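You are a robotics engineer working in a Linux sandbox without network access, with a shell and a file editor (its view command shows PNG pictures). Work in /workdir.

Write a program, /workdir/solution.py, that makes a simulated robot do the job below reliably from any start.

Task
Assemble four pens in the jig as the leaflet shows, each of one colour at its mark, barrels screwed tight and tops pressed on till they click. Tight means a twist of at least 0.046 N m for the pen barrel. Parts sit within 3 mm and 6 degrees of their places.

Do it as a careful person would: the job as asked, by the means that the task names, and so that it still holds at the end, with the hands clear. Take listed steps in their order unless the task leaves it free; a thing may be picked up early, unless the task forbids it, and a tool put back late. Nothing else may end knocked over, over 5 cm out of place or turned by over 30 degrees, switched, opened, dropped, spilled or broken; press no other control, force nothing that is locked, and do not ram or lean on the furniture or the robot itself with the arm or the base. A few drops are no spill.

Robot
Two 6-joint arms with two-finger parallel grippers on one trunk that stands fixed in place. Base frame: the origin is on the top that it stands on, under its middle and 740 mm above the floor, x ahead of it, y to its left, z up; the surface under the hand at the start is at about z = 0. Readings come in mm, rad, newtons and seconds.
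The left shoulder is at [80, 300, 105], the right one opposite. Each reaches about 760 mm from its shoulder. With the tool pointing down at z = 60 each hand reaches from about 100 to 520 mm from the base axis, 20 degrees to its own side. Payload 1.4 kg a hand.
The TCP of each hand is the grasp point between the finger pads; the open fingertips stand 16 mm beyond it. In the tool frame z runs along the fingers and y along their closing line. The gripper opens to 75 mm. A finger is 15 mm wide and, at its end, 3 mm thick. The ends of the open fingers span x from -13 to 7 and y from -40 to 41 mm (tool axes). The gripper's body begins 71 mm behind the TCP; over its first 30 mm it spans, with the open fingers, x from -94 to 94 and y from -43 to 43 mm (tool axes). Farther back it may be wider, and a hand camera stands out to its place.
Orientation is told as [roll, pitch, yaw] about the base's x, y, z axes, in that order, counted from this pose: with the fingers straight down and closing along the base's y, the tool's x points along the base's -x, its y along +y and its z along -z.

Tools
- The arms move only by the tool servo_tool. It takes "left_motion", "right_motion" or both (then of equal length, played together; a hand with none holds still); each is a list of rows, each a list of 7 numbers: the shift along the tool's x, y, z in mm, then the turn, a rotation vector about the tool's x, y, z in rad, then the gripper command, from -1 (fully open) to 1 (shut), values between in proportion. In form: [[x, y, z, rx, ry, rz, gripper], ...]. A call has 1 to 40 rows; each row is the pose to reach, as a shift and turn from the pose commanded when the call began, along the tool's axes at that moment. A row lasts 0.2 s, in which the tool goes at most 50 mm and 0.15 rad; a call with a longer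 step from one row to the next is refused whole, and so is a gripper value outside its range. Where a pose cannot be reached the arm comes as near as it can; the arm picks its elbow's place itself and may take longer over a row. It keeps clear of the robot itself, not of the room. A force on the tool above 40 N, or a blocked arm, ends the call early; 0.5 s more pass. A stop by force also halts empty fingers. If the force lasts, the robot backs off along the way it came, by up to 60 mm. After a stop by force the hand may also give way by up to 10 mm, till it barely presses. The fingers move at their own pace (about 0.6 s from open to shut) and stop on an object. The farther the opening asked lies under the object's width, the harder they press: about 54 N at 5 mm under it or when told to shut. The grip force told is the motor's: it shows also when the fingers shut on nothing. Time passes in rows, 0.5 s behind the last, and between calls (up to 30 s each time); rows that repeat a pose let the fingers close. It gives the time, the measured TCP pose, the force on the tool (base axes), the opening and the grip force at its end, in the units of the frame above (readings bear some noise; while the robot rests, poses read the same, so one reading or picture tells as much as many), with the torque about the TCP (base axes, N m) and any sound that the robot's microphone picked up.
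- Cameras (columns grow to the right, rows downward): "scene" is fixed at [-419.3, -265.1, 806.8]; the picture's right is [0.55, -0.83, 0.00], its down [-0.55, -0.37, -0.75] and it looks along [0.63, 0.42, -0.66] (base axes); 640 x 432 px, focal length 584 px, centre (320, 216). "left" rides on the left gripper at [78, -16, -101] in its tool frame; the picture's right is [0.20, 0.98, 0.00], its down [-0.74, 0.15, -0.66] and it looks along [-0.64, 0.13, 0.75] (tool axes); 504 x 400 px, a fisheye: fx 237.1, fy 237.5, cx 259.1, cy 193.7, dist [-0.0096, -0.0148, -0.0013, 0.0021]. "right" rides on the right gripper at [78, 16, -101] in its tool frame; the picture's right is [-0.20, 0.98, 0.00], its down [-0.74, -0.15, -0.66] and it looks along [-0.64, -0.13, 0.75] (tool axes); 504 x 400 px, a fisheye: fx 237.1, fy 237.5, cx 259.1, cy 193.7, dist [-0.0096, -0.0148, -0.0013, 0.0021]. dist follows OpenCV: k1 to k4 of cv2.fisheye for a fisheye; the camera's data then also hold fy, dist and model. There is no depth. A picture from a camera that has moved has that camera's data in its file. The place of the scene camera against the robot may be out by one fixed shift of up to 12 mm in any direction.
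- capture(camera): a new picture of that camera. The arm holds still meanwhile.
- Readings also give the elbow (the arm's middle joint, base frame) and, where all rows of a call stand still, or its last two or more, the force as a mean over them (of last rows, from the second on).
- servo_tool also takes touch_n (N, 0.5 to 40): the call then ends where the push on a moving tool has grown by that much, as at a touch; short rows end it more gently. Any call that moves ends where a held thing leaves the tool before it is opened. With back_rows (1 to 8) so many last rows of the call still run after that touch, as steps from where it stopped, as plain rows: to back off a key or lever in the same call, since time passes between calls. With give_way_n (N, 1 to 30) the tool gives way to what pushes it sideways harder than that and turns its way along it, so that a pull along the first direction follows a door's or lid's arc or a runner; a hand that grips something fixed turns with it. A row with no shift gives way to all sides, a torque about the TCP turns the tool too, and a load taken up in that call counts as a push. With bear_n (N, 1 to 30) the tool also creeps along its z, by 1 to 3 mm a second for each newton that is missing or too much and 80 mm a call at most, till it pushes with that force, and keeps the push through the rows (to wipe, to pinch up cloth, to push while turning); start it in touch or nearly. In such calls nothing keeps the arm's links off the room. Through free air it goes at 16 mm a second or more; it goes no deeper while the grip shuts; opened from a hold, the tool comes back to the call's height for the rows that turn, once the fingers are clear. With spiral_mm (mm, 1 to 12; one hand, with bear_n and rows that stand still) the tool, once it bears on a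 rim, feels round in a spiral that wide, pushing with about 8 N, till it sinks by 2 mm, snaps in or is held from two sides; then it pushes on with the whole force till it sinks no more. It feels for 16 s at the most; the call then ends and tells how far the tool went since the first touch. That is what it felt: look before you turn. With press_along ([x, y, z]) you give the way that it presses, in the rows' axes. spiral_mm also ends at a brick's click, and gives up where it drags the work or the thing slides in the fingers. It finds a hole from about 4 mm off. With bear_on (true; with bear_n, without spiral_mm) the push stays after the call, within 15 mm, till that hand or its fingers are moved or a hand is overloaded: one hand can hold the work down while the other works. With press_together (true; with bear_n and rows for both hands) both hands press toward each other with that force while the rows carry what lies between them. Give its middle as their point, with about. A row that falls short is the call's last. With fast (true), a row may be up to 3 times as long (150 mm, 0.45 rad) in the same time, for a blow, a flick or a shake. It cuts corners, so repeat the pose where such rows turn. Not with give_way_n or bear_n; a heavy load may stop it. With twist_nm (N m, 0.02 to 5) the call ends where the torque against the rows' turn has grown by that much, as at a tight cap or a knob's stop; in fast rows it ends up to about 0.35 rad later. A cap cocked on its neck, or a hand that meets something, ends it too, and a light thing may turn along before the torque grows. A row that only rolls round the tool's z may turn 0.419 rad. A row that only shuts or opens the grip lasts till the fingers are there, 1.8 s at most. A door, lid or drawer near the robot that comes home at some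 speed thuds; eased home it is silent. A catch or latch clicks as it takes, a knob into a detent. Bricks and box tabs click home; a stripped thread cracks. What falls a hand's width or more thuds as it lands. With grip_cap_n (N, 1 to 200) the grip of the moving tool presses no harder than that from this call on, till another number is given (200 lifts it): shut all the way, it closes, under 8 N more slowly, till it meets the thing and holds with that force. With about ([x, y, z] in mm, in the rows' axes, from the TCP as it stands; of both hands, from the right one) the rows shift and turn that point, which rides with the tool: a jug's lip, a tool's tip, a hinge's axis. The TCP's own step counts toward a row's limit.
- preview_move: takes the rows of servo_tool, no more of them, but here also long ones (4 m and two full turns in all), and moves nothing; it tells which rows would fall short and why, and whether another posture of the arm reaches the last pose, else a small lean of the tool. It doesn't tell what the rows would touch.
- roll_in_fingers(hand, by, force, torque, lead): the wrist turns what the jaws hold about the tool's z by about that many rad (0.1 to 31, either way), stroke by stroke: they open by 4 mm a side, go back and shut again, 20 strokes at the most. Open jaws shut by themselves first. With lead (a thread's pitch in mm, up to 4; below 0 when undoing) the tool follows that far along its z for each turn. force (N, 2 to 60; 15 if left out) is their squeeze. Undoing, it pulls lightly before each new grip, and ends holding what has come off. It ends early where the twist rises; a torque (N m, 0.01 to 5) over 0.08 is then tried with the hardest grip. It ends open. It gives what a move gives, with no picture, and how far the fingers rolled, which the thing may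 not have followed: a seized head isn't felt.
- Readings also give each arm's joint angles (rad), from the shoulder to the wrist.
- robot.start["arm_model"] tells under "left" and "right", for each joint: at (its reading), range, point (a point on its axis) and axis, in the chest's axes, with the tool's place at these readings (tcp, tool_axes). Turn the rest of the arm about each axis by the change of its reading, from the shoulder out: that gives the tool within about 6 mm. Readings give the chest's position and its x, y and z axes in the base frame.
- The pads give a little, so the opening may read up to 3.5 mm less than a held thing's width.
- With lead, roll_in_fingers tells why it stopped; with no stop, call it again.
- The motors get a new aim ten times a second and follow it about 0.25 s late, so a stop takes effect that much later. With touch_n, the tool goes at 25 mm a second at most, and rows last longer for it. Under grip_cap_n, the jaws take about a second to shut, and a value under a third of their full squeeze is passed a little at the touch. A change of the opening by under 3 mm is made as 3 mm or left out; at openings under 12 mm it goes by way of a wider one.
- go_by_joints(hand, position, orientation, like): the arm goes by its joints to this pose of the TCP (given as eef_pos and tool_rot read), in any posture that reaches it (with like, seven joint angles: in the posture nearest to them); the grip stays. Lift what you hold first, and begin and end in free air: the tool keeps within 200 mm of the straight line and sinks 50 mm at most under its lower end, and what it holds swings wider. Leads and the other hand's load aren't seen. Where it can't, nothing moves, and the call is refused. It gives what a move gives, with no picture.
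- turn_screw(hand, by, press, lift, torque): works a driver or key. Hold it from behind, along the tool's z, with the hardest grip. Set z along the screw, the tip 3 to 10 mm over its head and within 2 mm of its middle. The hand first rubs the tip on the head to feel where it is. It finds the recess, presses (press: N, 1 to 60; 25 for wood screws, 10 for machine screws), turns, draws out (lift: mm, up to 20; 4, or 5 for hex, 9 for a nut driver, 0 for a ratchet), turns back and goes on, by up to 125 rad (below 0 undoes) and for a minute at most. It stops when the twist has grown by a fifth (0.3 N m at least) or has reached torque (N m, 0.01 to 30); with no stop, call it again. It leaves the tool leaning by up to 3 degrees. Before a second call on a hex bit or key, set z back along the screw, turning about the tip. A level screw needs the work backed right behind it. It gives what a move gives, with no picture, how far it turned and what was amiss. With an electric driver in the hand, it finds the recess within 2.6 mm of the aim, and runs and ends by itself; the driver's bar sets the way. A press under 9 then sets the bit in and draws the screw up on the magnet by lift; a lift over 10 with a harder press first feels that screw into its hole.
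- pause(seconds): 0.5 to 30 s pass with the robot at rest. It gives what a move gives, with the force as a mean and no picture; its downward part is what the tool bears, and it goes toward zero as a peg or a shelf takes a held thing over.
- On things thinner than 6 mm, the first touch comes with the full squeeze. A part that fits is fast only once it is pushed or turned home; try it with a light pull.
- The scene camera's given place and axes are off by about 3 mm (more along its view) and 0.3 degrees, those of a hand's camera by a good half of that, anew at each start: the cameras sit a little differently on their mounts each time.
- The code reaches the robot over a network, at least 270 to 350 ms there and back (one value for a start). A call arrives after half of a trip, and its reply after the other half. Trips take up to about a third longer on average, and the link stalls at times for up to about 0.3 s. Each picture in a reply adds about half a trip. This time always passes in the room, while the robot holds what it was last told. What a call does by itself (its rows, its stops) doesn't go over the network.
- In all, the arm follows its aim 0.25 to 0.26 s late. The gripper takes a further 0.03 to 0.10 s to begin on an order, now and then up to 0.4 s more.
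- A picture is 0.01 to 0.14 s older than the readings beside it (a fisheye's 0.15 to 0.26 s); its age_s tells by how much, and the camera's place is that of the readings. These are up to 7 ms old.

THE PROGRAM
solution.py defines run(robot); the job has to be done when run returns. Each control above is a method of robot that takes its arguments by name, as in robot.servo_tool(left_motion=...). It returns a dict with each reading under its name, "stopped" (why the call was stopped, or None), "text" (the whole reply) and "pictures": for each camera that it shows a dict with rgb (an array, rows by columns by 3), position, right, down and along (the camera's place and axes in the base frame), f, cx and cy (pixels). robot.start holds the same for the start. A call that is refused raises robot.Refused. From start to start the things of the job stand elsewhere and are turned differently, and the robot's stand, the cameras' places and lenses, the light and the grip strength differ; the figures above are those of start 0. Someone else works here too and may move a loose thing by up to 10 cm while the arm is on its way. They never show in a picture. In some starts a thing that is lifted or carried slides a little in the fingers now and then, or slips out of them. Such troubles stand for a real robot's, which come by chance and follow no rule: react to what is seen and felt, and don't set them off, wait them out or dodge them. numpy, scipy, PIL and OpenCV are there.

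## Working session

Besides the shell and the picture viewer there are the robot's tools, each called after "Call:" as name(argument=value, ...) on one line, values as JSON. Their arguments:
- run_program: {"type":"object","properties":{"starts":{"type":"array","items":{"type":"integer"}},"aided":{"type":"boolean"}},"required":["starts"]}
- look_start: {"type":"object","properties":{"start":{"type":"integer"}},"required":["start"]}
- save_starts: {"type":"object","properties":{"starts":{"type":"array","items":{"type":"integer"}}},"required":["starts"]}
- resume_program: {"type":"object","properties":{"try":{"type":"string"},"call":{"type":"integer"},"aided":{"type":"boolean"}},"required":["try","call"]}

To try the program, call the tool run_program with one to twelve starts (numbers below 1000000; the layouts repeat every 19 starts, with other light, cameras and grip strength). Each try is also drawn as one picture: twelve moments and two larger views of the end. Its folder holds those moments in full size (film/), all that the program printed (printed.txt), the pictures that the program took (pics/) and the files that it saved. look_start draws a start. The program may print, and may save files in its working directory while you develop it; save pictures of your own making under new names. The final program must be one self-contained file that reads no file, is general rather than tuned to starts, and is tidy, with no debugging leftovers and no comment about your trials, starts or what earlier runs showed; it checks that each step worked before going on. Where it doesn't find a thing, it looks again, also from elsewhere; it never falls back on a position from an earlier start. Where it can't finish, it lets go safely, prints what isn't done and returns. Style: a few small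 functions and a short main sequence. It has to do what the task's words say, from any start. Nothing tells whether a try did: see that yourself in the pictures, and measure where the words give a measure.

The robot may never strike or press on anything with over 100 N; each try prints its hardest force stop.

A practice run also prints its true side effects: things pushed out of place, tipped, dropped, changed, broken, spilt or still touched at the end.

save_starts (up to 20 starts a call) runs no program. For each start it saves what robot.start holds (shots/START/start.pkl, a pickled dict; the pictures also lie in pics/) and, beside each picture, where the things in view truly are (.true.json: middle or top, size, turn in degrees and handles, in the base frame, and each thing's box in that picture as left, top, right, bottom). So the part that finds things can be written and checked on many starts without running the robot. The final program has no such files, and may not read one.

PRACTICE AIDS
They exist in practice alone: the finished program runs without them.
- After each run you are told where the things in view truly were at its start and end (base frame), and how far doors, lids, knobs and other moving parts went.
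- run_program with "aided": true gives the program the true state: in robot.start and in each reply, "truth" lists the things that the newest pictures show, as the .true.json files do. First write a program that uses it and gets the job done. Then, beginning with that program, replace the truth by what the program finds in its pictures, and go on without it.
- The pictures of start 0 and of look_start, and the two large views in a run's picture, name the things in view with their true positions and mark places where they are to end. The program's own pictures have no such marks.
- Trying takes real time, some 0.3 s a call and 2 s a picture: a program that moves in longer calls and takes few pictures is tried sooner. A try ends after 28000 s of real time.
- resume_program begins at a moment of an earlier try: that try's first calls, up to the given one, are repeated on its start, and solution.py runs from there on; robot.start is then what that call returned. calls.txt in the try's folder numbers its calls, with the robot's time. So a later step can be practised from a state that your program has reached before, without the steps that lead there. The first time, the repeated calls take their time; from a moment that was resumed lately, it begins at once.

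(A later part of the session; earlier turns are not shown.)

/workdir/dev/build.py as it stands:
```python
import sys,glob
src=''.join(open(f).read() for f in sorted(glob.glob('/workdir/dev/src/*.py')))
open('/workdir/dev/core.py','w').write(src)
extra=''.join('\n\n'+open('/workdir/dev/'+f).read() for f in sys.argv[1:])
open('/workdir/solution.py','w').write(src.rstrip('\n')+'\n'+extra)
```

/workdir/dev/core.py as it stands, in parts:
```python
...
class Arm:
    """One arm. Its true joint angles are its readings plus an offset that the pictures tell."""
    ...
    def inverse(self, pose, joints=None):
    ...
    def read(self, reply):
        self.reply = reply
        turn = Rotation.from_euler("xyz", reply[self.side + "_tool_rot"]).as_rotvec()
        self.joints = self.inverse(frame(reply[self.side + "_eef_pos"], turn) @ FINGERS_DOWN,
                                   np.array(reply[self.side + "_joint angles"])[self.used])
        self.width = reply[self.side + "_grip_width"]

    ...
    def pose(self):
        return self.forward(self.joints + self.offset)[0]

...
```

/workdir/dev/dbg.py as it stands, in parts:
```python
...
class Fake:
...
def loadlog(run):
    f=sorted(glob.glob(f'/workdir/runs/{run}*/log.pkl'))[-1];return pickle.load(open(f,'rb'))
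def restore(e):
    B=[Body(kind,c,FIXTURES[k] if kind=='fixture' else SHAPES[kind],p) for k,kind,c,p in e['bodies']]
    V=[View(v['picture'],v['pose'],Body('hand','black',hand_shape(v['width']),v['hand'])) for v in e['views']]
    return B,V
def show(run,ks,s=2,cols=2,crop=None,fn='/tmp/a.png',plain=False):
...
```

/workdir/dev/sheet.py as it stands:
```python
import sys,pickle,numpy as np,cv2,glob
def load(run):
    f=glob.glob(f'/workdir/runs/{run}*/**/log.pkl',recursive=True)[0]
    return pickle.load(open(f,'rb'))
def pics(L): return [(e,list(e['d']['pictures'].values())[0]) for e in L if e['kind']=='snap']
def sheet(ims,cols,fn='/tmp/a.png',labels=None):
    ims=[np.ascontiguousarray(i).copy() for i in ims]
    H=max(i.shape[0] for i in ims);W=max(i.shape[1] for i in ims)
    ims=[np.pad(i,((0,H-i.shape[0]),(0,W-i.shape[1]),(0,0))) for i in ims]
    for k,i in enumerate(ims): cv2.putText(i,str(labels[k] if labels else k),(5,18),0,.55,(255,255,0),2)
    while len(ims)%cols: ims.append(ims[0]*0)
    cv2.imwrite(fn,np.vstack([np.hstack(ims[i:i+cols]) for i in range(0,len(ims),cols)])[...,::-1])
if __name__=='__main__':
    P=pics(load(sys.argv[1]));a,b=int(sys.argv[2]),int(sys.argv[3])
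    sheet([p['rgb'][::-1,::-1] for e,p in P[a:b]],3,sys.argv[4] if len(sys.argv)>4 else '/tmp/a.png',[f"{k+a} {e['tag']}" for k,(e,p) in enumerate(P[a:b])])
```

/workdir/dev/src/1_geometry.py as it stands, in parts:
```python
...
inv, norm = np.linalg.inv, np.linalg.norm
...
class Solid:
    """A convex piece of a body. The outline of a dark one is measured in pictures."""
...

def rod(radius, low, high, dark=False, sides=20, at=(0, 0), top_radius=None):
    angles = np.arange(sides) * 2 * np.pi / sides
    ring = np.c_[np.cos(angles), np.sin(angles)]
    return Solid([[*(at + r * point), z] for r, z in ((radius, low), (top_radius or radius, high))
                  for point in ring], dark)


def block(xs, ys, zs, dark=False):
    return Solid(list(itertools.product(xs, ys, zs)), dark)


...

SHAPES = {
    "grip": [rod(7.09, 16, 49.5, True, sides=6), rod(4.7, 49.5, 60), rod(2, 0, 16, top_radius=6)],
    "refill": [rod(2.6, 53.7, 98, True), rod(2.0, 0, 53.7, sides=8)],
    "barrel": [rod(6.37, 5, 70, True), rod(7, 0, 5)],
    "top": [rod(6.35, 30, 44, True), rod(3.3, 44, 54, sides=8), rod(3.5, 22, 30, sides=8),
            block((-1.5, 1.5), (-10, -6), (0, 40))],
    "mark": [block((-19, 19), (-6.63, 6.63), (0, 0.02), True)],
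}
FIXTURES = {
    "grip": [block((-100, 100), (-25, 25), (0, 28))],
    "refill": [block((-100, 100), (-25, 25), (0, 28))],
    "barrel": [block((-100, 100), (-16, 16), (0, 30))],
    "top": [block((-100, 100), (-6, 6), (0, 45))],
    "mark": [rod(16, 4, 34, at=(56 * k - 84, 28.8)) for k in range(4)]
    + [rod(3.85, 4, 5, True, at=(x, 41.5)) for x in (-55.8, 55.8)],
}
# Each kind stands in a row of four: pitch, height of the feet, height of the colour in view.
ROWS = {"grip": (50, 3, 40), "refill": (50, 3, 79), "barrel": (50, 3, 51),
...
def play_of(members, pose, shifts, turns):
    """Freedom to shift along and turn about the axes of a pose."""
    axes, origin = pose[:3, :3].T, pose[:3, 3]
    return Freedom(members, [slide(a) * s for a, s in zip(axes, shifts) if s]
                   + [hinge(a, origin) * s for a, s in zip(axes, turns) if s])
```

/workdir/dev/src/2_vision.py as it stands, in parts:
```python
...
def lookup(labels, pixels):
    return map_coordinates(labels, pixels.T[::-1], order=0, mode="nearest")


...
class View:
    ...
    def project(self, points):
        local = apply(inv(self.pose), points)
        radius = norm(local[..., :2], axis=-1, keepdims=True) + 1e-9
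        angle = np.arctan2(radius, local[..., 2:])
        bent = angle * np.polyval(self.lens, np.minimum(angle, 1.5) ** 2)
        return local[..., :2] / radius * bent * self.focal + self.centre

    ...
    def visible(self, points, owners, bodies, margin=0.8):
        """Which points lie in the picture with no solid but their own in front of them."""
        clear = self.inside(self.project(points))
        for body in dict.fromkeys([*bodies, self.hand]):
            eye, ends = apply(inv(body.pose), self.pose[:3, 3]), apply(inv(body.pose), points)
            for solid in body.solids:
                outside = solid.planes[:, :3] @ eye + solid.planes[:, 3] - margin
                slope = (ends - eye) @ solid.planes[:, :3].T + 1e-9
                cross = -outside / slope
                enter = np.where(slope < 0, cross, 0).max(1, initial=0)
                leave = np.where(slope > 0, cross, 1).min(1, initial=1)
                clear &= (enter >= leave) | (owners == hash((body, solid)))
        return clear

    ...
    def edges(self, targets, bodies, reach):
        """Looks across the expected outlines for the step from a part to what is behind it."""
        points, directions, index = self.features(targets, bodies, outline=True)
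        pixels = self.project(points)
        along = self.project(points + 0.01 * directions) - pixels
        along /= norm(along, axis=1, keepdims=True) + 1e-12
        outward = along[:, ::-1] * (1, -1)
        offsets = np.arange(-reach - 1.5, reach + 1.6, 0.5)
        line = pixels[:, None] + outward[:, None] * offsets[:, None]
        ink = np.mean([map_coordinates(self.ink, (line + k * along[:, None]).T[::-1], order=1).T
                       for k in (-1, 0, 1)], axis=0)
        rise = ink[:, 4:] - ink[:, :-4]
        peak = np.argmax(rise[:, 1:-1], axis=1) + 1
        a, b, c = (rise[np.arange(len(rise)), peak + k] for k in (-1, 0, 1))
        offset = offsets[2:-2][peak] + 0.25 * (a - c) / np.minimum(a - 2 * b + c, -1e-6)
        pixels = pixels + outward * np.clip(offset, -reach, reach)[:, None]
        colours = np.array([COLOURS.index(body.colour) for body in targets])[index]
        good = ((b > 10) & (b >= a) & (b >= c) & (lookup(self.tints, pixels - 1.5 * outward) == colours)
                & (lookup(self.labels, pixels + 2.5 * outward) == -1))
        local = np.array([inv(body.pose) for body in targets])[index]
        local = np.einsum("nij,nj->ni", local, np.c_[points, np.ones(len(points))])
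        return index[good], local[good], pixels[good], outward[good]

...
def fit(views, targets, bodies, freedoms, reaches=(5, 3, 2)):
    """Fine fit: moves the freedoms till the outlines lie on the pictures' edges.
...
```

```bash
cd /workdir/dev; cat > t6.py <<'E'
from dbg import *
import sheet as S, collections
st=pickle.load(open('../shots/0/start.pkl','rb'));A={h:Arm(Fake(st),h) for h in('left','right')}
L=S.load('004');print(collections.Counter(e['tag'].split()[0] if e['tag'] else '' for e in L if e['kind']=='go'))
q0=None
for e in L[:90]:
    if e['kind']!='go': continue
    a=A[e['h']];a.read(e['d']);T=np.eye(4);T[:3,:3]=e['cR'];T[:3,3]=e['cp'];qc=a.inverse(T,a.joints)
    if q0 is None: q0,r0=qc,a.joints
    print(e['tag'][:10].ljust(10),(1000*(qc-q0)).round(0),(1000*(a.joints-r0)).round(0),(1000*(a.joints-qc)).round(0),(a.pose[:3,3]-e['cp']).round(1));q0,r0=qc,a.joints
E
python3 t6.py
```

```text
Counter({'ramp': 51, '': 8, 'dither': 6, 'dither1': 6, 'pause': 3})
           [0. 0. 0. 0. 0. 0.] [0. 0. 0. 0. 0. 0.] [ -3.   3.   3.   1. -12.  -1.] [-0.5 -1.  -1.6]
           [699.  46.  33. -77.  23.  85.] [700.  37.  37. -60.  20.  76.] [ -2.  -5.   7.  18. -15. -11.] [-5.5  3.1 -0.6]
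           [  92.   49.  105. -151.   24.   89.] [  87.   46.   78. -150.   21.   88.] [ -7.  -9. -21.  19. -17. -11.] [ 0.2 -0.4  8. ]
ramp       [-0.  0. -0.  0.  0.  0.] [ 0.  2. -1.  1. -0.  0.] [ -7.  -7. -22.  21. -18. -11.] [ 0.1 -0.4  7.8]
ramp       [ 4.  4. -4.  4.  4.  4.] [ 1.  6. -0.  0.  5.  4.] [-11.  -6. -18.  17. -17. -12.] [1.  0.5 6.3]
ramp       [ 4.  4. -4.  4.  4.  4.] [ 1. -0.  0. -0.  2.  2.] [-13. -10. -14.  13. -19. -13.] [1.3 1.  6.4]
ramp       [ 4.  4. -4.  4.  4.  4.] [12.  3. -0. -0. 15. 11.] [ -5. -11. -10.   9.  -9.  -7.] [0.6 0.3 5.7]
ramp       [ 4.  4. -4.  4.  4.  4.] [-0.  0.  0. -0. -0. -0.] [ -9. -15.  -5.   4. -13. -11.] [1.1 0.9 5.7]
ramp       [ 4.  4. -4.  4.  4.  4.] [ 5.  0. -1.  1.  3.  1.] [ -8. -18.  -2.   1. -13. -13.] [0.7 0.7 5.9]
ramp       [ 4.  4. -4.  4.  4.  4.] [ 5.  1.  0. -1.  3.  6.] [ -7. -21.   2.  -3. -14. -12.] [0.3 0.3 5.7]
ramp       [ 4.  4. -4.  4.  4.  4.] [3. 9. 1. 1. 7. 8.] [ -8. -16.   7.  -6. -11.  -8.] [0.4 1.  3. ]
ramp       [ 4.  4. -4.  4.  4.  4.] [ 1.  5. -2.  1. -1.  1.] [-11. -15.   9.  -9. -16. -11.] [0.7 1.  2.3]
ramp       [ 4.  4. -4.  4.  4.  4.] [ 1.  3.  1. -1.  2.  0.] [-14. -16.  14. -15. -18. -14.] [1.3 1.4 1.3]
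ramp       [ 4.  4. -4.  4.  4.  4.] [ 5.  5. -1.  2.  3.  6.] [-13. -15.  16. -16. -19. -12.] [0.7 1.3 0.3]
ramp       [-4. -4.  4. -4. -4. -4.] [1. 4. 1. 4. 2. 1.] [ -8.  -7.  13.  -8. -13.  -8.] [-0.6  1.5 -1.2]
ramp       [-4. -4.  4. -4. -4. -4.] [ 0.  0. -1.  0.  0.  0.] [-3. -3.  8. -4. -9. -3.] [-1.1  0.8 -1.2]
ramp       [-4. -4.  4. -4. -4. -4.] [-2.  0. -0. -0. -0. -1.] [-1.  1.  4.  0. -5. -0.] [-1.1  0.5 -1.4]
ramp       [-4. -4.  4. -4. -4. -4.] [-3. -0.  0. -0. -2.  1.] [ 0.  5. -0.  4. -2.  5.] [-1.2  0.3 -1.5]
ramp       [-4. -4.  4. -4. -4. -4.] [-0. -0.  0. -0. -0. -0.] [ 4.  9. -4.  8.  1.  8.] [-1.5 -0.2 -1.7]
ramp       [-4. -4.  4. -4. -4. -4.] [-0. -0.  0. -2. -1. -5.] [ 7. 13. -8. 10.  5.  7.] [-1.5 -1.  -1.9]
ramp       [-4. -4.  4. -4. -4. -4.] [-4. -0.  0.  0. -1. -4.] [  7.  16. -12.  14.   8.   7.] [-1.  -0.6 -1.9]
ramp       [-4. -4.  4. -4. -4. -4.] [-8. -2.  5. -7. -5. -2.] [  3.  19. -11.  11.   7.   9.] [ 0.1 -0.5 -2.8]
ramp       [-4. -4.  4. -4. -4. -4.] [-0. -0.  0. -0. -0. -0.] [  7.  23. -15.  15.  11.  13.] [-0.4 -1.  -3. ]
ramp       [-4. -4.  4. -4. -4. -4.] [ -8.  -8.   2.  -1. -10. -11.] [  4.  19. -17.  18.   5.   6.] [-0.4 -0.5 -1.5]
ramp       [-4. -4.  4. -4. -4. -4.] [-0. -1.  1. -1. -0. -0.] [  7.  22. -19.  21.   9.  10.] [-1.  -0.9 -1.8]
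ramp       [-4. -4.  4. -4. -4. -4.] [-6. -6.  8. -8. -6. -7.] [  6.  20. -15.  17.   7.   7.] [-0.8 -0.5 -2.2]
ramp       [-4. -4.  4. -4. -4. -4.] [-2. -5.  2. -5. -1. -1.] [  8.  19. -17.  16.  10.  10.] [-0.5 -1.2 -1.5]
ramp       [-4. -4.  4. -4. -4. -4.] [ -8.  -7.   5.  -4.  -9. -10.] [  3.  16. -16.  16.   6.   4.] [-0.  -0.4 -0.7]
ramp       [-4. -4.  4. -4. -4. -4.] [-3.  0.  1. -1. -1. -3.] [  4.  20. -18.  19.   9.   5.] [ 0.2 -0.3 -1.2]
ramp       [-4. -4.  4. -4. -4. -4.] [-0. -0.  0. -0. -0. -0.] [  8.  23. -22.  22.  13.   8.] [-0.3 -0.8 -1.4]
ramp       [-4. -4.  4. -4. -4. -4.] [ -7.  -4.  10. -12.  -7.  -5.] [  5.  23. -16.  14.   9.   7.] [ 0.3 -0.9 -2.9]
ramp       [-4. -4.  4. -4. -4. -4.] [-2. -4.  1. -3. -7. -4.] [  7.  23. -19.  16.   6.   7.] [-0.1 -1.9 -2.2]
ramp       [-4. -4.  4. -4. -4. -4.] [-4. -1. -1.  0. -1. -4.] [  7.  27. -23.  20.   9.   7.] [ 0.4 -1.6 -2. ]
ramp       [-4. -4.  4. -4. -4. -4.] [ -1. -10.  12. -10.  -1.  -1.] [ 10.  21. -15.  14.  12.  10.] [-0.5 -1.7 -2.3]
ramp       [ 4.  4. -4.  4.  4.  4.] [-0.  0.  1.  0.  0.  2.] [  6.  17. -11.  10.   9.   8.] [-0.1 -0.9 -2.3]
ramp       [ 4.  4. -4.  4.  4.  4.] [ 1. -2. -2.  2.  2. -1.] [ 3. 11. -9.  8.  7.  3.] [ 0.4 -0.3 -1.2]
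ramp       [ 4.  4. -4.  4.  4.  4.] [ 2.  0. -0. -0. -0. -0.] [ 1.  7. -5.  4.  3. -1.] [ 0.4 -0.1 -1. ]
ramp       [ 4.  4. -4.  4.  4.  4.] [ 2. -1.  0.  1.  0.  1.] [-1.  2. -0.  0. -1. -4.] [ 0.3  0.3 -0.6]
ramp       [ 4.  4. -4.  4.  4.  4.] [ 1.  0. -0.  0.  0.  1.] [-5. -1.  3. -4. -5. -8.] [ 0.7  0.7 -0.4]
ramp       [ 4.  4. -4.  4.  4.  4.] [ 1. -1.  0.  0.  1.  5.] [-7. -6.  7. -7. -8. -7.] [ 0.8  1.1 -0.1]
ramp       [ 4.  4. -4.  4.  4.  4.] [-0.  1.  0. -1.  0.  1.] [-12.  -9.  12. -12. -11. -10.] [ 1.4  1.7 -0.2]
ramp       [ 4.  4. -4.  4.  4.  4.] [7. 1. 1. 4. 2. 0.] [ -9. -12.  16. -12. -13. -14.] [-0.2  1.9 -0.5]
ramp       [ 4.  4. -4.  4.  4.  4.] [ 6.  1. -2.  1.  2.  7.] [ -7. -16.  18. -14. -15. -11.] [-0.9  1.1  0. ]
ramp       [ 4.  4. -4.  4.  4.  4.] [ 0.  4. -2.  8.  5.  3.] [-11. -16.  20. -11. -14. -13.] [-0.9  3.1 -0.7]
ramp       [ 4.  4. -4.  4.  4.  4.] [ 2.  2. -3.  1.  1.  2.] [-13. -17.  21. -14. -18. -15.] [-0.4  2.8 -0.3]
ramp       [ 4.  4. -4.  4.  4.  4.] [  4.   9. -10.  11.   5.   8.] [-13. -12.  15.  -7. -17. -11.] [-0.4  3.  -0.3]
ramp       [ 4.  4. -4.  4.  4.  4.] [ 1.  1. -1. -0.  0.  1.] [-16. -16.  19. -11. -21. -14.] [ 0.1  3.4 -0.2]
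ramp       [ 4.  4. -4.  4.  4.  4.] [12.  1.  0.  1. 12.  7.] [ -8. -19.  23. -14. -13. -11.] [-1.2  2.7 -0.4]
ramp       [ 4.  4. -4.  4.  4.  4.] [ 4.  6. -3.  4.  4.  6.] [ -8. -17.  24. -14. -13.  -9.] [-1.3  2.8 -1.2]
ramp       [ 4.  4. -4.  4.  4.  4.] [ 3.  4. -7.  4.  1.  4.] [ -9. -16.  20. -13. -16.  -9.] [-1.   2.1 -0.4]
ramp       [ 4.  4. -4.  4.  4.  4.] [-0.  1. -1.  0. -0. -0.] [-13. -20.  23. -17. -20. -13.] [-0.4  2.6 -0.1]
ramp       [ 4.  4. -4.  4.  4.  4.] [ 4.  4. -5.  8.  4.  4.] [-14. -20.  22. -13. -20. -13.] [-0.7  3.   0.3]
ramp       [ 4.  4. -4.  4.  4.  4.] [ 8.  7. -5.  7. 11.  4.] [-10. -17.  22. -10. -13. -14.] [-1.2  3.4 -0.5]
ramp       [ 4.  4. -4.  4.  4.  4.] [ 2.  1. -3.  3.  1.  3.] [-12. -21.  23. -11. -17. -15.] [-1.   3.6  0.3]
pause      [-0.  0. -0.  0.  0. -0.] [ 0. -1.  0. -1.  1.  0.] [-12. -22.  23. -13. -16. -15.] [-0.9  3.4  0.5]
pause      [ 0. -0.  0.  0.  0.  0.] [ 0.  0. -1.  1. -2.  1.] [-11. -21.  22. -12. -18. -14.] [-1.   3.   0.7]
pause      [-0.  0. -0.  0. -0. -0.] [ 2.  2. -4. -0.  0. -0.] [-10. -19.  18. -13. -18. -14.] [-0.7  1.9  1.1]
dither     [-40. -40.  40. -40. -40. -40.] [-29. -19.  23. -26. -21. -26.] [ 1.  2.  1.  1.  1. -0.] [-0.5  0.4 -0.8]
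dither     [ 4.  4. -4.  4.  4.  4.] [4. 2. 3. 3. 3. 7.] [ 1. -0.  8.  0.  0.  3.] [-1.6  1.3 -2.1]
dither     [ 4.  4. -4.  4.  4.  4.] [  1.   5. -13.   7.  -1.  -3.] [-2.  1. -1.  3. -4. -4.] [-0.3  0.6 -0.2]
dither     [-2. -2.  2. -2. -2. -2.] [-3.  1.  8. -5.  1. -0.] [-3.  4.  5.  0. -1. -2.] [-0.4  1.6 -2.5]
```

```bash
cd /workdir/dev; python3 -c "
from dbg import *
show('006',[2,14,24,36],s=4,cols=2,crop=(252,265,250,200))
"
```

```text
(no output)
```

View /tmp/a.png

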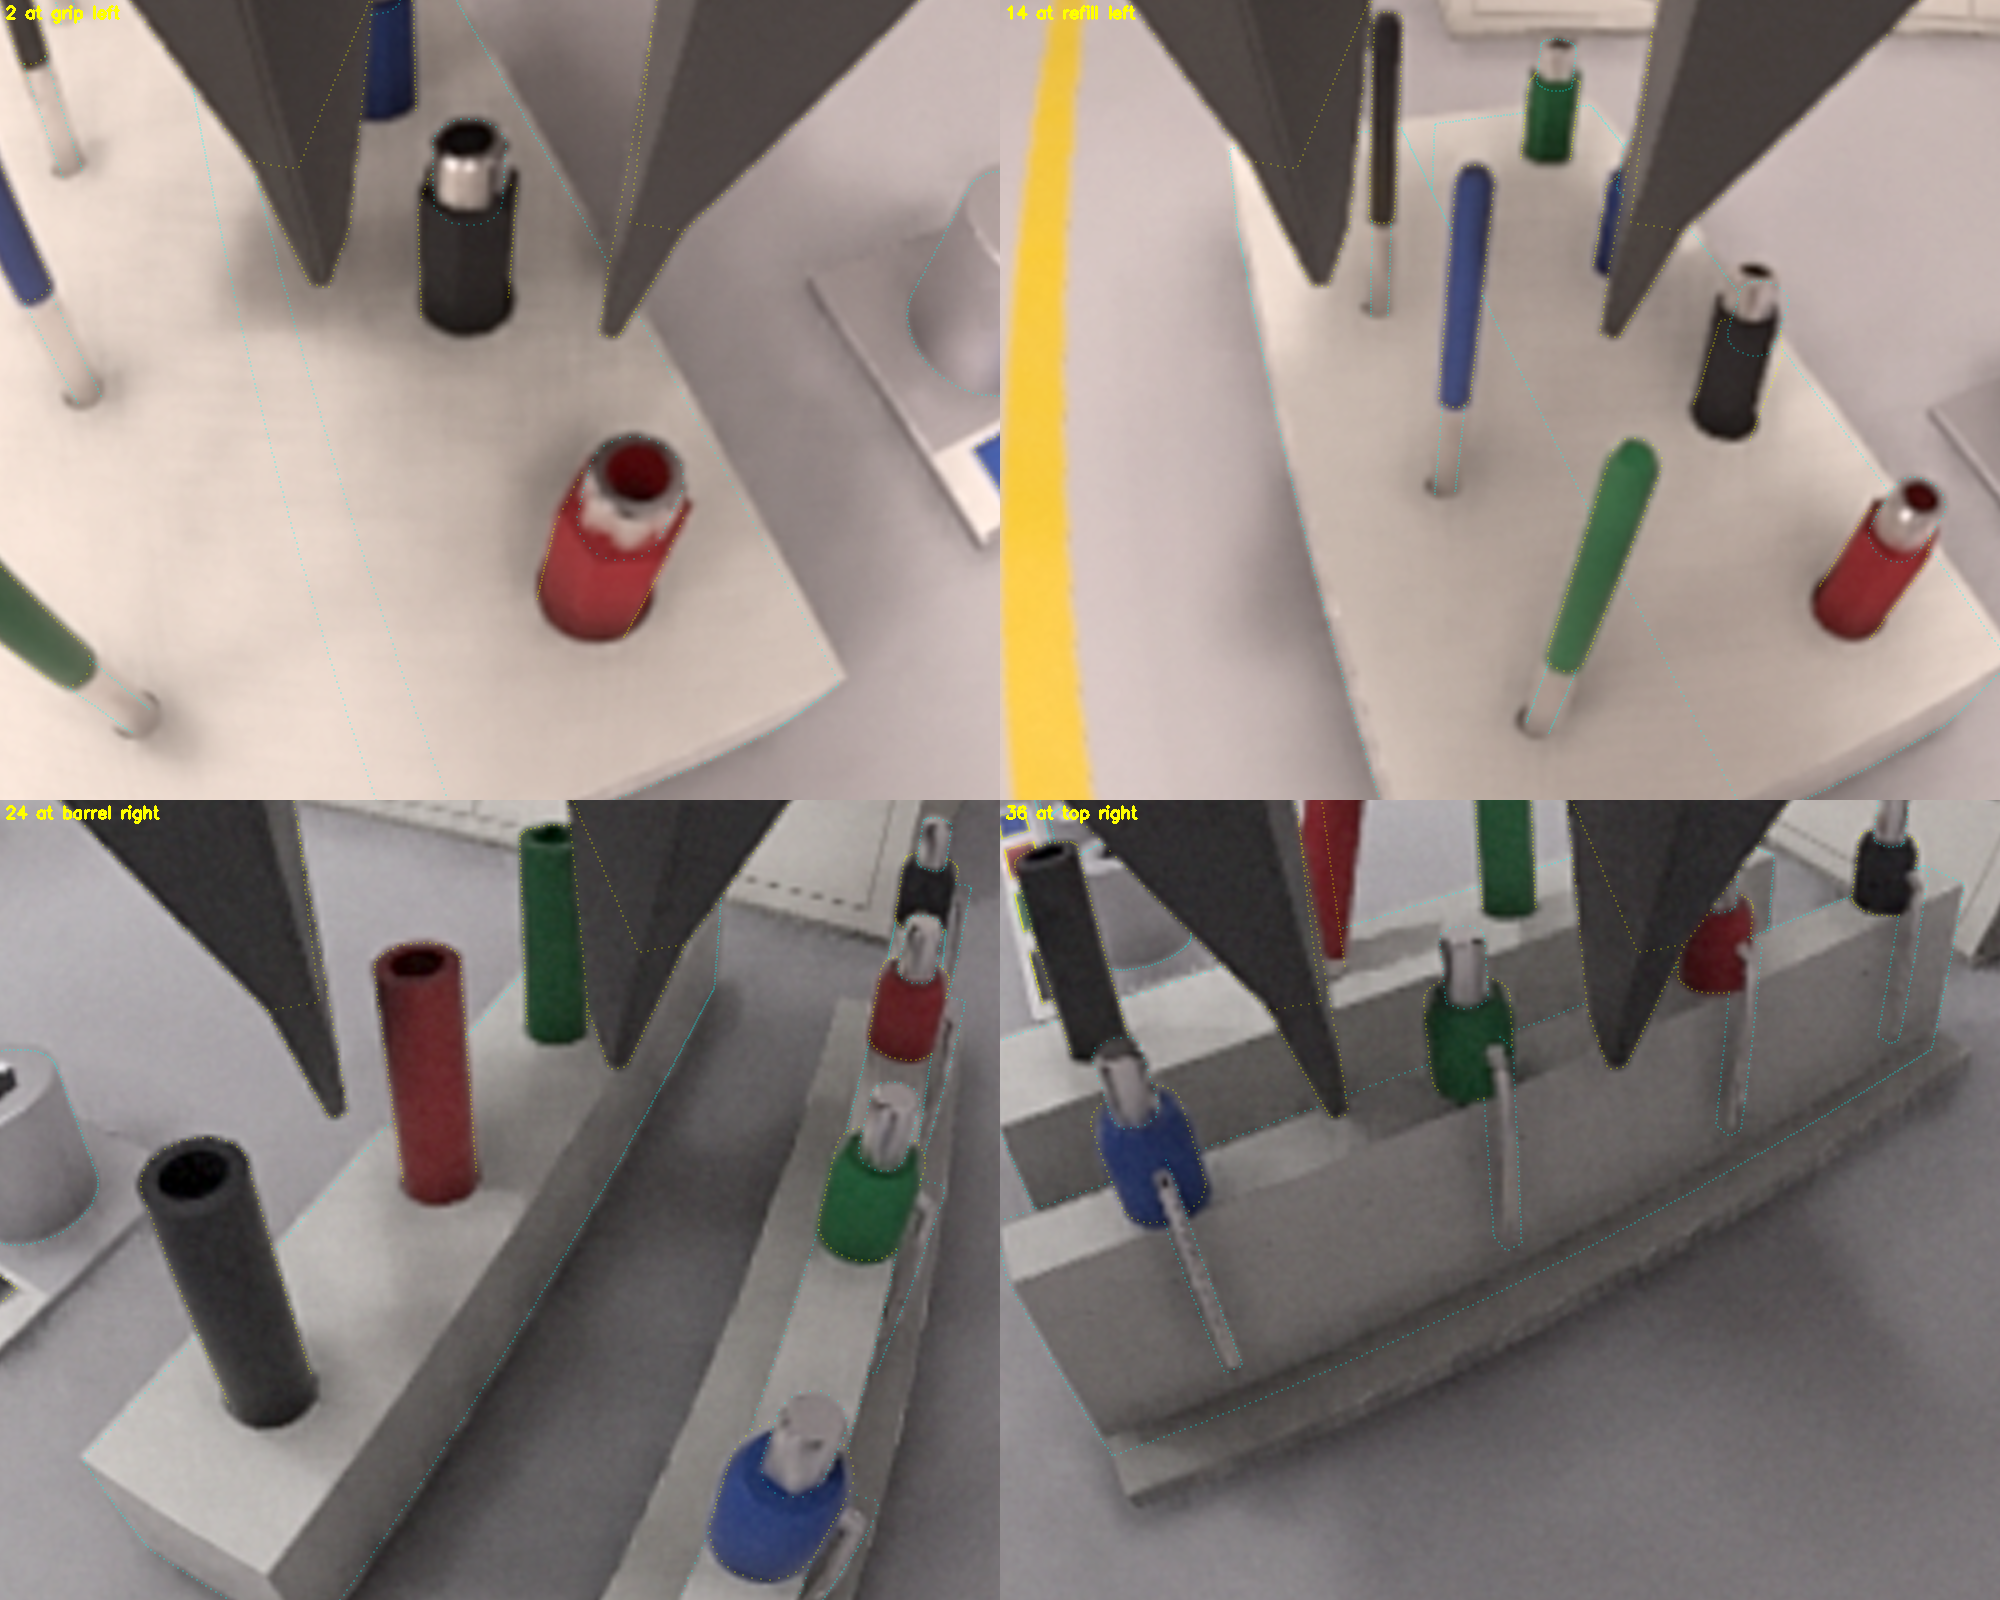

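```bash
cd /workdir/dev; cat > ed.py <<'E'
def sub(f,a,b):
    f='/workdir/dev/src/'+f
    s=open(f).read();assert s.count(a)==1,(f,a,s.count(a));open(f,'w').write(s.replace(a,b))
def cut(f,a,b,new):
    f='/workdir/dev/src/'+f
    s=open(f).read();i=s.index(a);j=s.index(b,i) if b else len(s);open(f,'w').write(s[:i]+new+s[j:])
E
python3 - <<'E'
from ed import *
cut('1_geometry.py','def rod(','def block(','''def lathe(profile, dark=False, sides=20, at=(0, 0)):
    """A turned solid from its (radius, height) pairs."""
    angles = np.arange(sides) * 2 * np.pi / sides
    ring = np.c_[np.cos(angles), np.sin(angles)]
    return Solid([[*(at + radius * point), height] for radius, height in profile for point in ring], dark)


def rod(radius, low, high, **details):
    return lathe([(radius, low), (radius, high)], **details)


''')
cut('1_geometry.py','SHAPES = {','# Each kind','''SHAPES = {
    "grip": [rod(7.09, 16, 49.5, dark=True, sides=6), rod(4.7, 49.5, 60), lathe([(2, 0), (6, 16)], sides=8)],
    "refill": [rod(2.6, 53.7, 98, dark=True), rod(2.0, 0, 53.7, sides=8)],
    "barrel": [rod(6.37, 5, 70, dark=True), rod(7, 0, 5)],
    "top": [lathe([(6.35, 30), (6.35, 40), (5.4, 44)], dark=True), rod(3.3, 44, 54, sides=8),
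            rod(3.5, 22, 30, sides=8), block((-1.5, 1.5), (-10, -6), (0, 40))],
    "mark": [block((-19, 19), (-6.63, 6.63), (0, 0.02), dark=True)],
}
FIXTURES = {
    "grip": [block((-100, 100), (-25, 25), (0, 28))],
    "refill": [block((-100, 100), (-25, 25), (0, 28))],
    "barrel": [block((-100, 100), (-16, 16), (0, 30))],
    "top": [block((-100, 100), (-6, 6), (0, 45))],
    "mark": [rod(16, 4, 34, at=(56 * k - 84, 28.8)) for k in range(4)]
    + [rod(3.85, 4, 5, dark=True, at=(x, 41.5)) for x in (-55.8, 55.8)],
}
''')
sub('2_vision.py','''with no solid but their own in front of them."""''','''with no other solid in front and no dark one behind."""''')
sub('2_vision.py','''                leave = np.where(slope > 0, cross, 1).min(1, initial=1)''','''                leave = np.where(slope > 0, cross, np.inf).min(1, initial=3 if solid.dark else 1)''')
sub('2_vision.py','(lookup(self.labels, pixels + 2.5 * outward) == -1))','(lookup(self.labels, pixels + 2.5 * outward) != colours))')
E
python3 build.py; cat > t7.py <<'E'
from dbg import *
L=loadlog('006')['log']
def scan(kind,ks,make,vals):
    out=[]
    for x in vals:
        tot=0;rs=[]
        for k in ks:
            e=L[k];B,V=restore(e);P=[b for b in B if b.kind==kind]
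            for p in P:p.solids=make(x)
            s=fit(V,B,B,[play_of([v],v.pose,(2,2,2),(.01,.01,.01)) for v in V]+[play_of([p],p.pose,(1,1,0),(0,0,.1)) for p in P],(3,2,2))
            for v in V:
                i,loc,u,n=v.edges(P,B,2);W=np.einsum('nij,nj->ni',np.array([p.pose for p in P])[i],loc)[:,:3]
                rs.append(np.c_[loc[:,2],((u-v.project(W))*n).sum(1)*norm(W-v.pose[:3,3],axis=1)/237])
        rs=np.vstack(rs);z=np.round(rs[:,0]/2)*2
        print(kind,x,' '.join(f'{a:.0f}:{np.median(rs[z==a,1]):+.2f}' for a in np.unique(z)))
scan('top',(0,23,24,25,35,36,37),lambda x:SHAPES['top'],[0])
scan('barrel',(0,23,24,25),lambda x:SHAPES['barrel'],[0])
scan('grip',(0,1,2,3),lambda x:SHAPES['grip'],[0])
scan('refill',(0,1,2,13,14),lambda x:SHAPES['refill'],[0])
E
python3 t7.py
```

```text
top 0 30:-0.05 32:-0.06 34:-0.00 36:+0.02 38:+0.01 40:-0.00 42:+0.05 44:-0.01
barrel 0 28:+0.13 30:-0.00 32:-0.06 34:-0.09 36:-0.12 38:-0.11 40:-0.09 42:-0.11 44:-0.09 46:-0.08 48:-0.11 50:-0.07 52:-0.05 54:-0.08 56:-0.09 58:-0.07 60:-0.14 62:-0.11 64:-0.07 66:-0.07 68:-0.02 70:-0.04
grip 0 26:+0.05 28:+0.14 30:+0.07 32:-0.03 34:-0.04 36:-0.12 38:-0.09 40:-0.09 42:-0.13 44:-0.07 46:-0.09 48:-0.05 50:+0.36
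refill 0 54:-0.04 56:-0.04 58:-0.04 60:-0.03 62:-0.02 64:-0.03 66:-0.02 68:-0.02 70:-0.03 72:-0.02 74:-0.00 76:-0.03 78:-0.02 80:+0.01 82:-0.00 84:-0.00 86:+0.02 88:+0.02 90:+0.02 92:+0.02 94:+0.01 96:-0.02 98:-0.15
```

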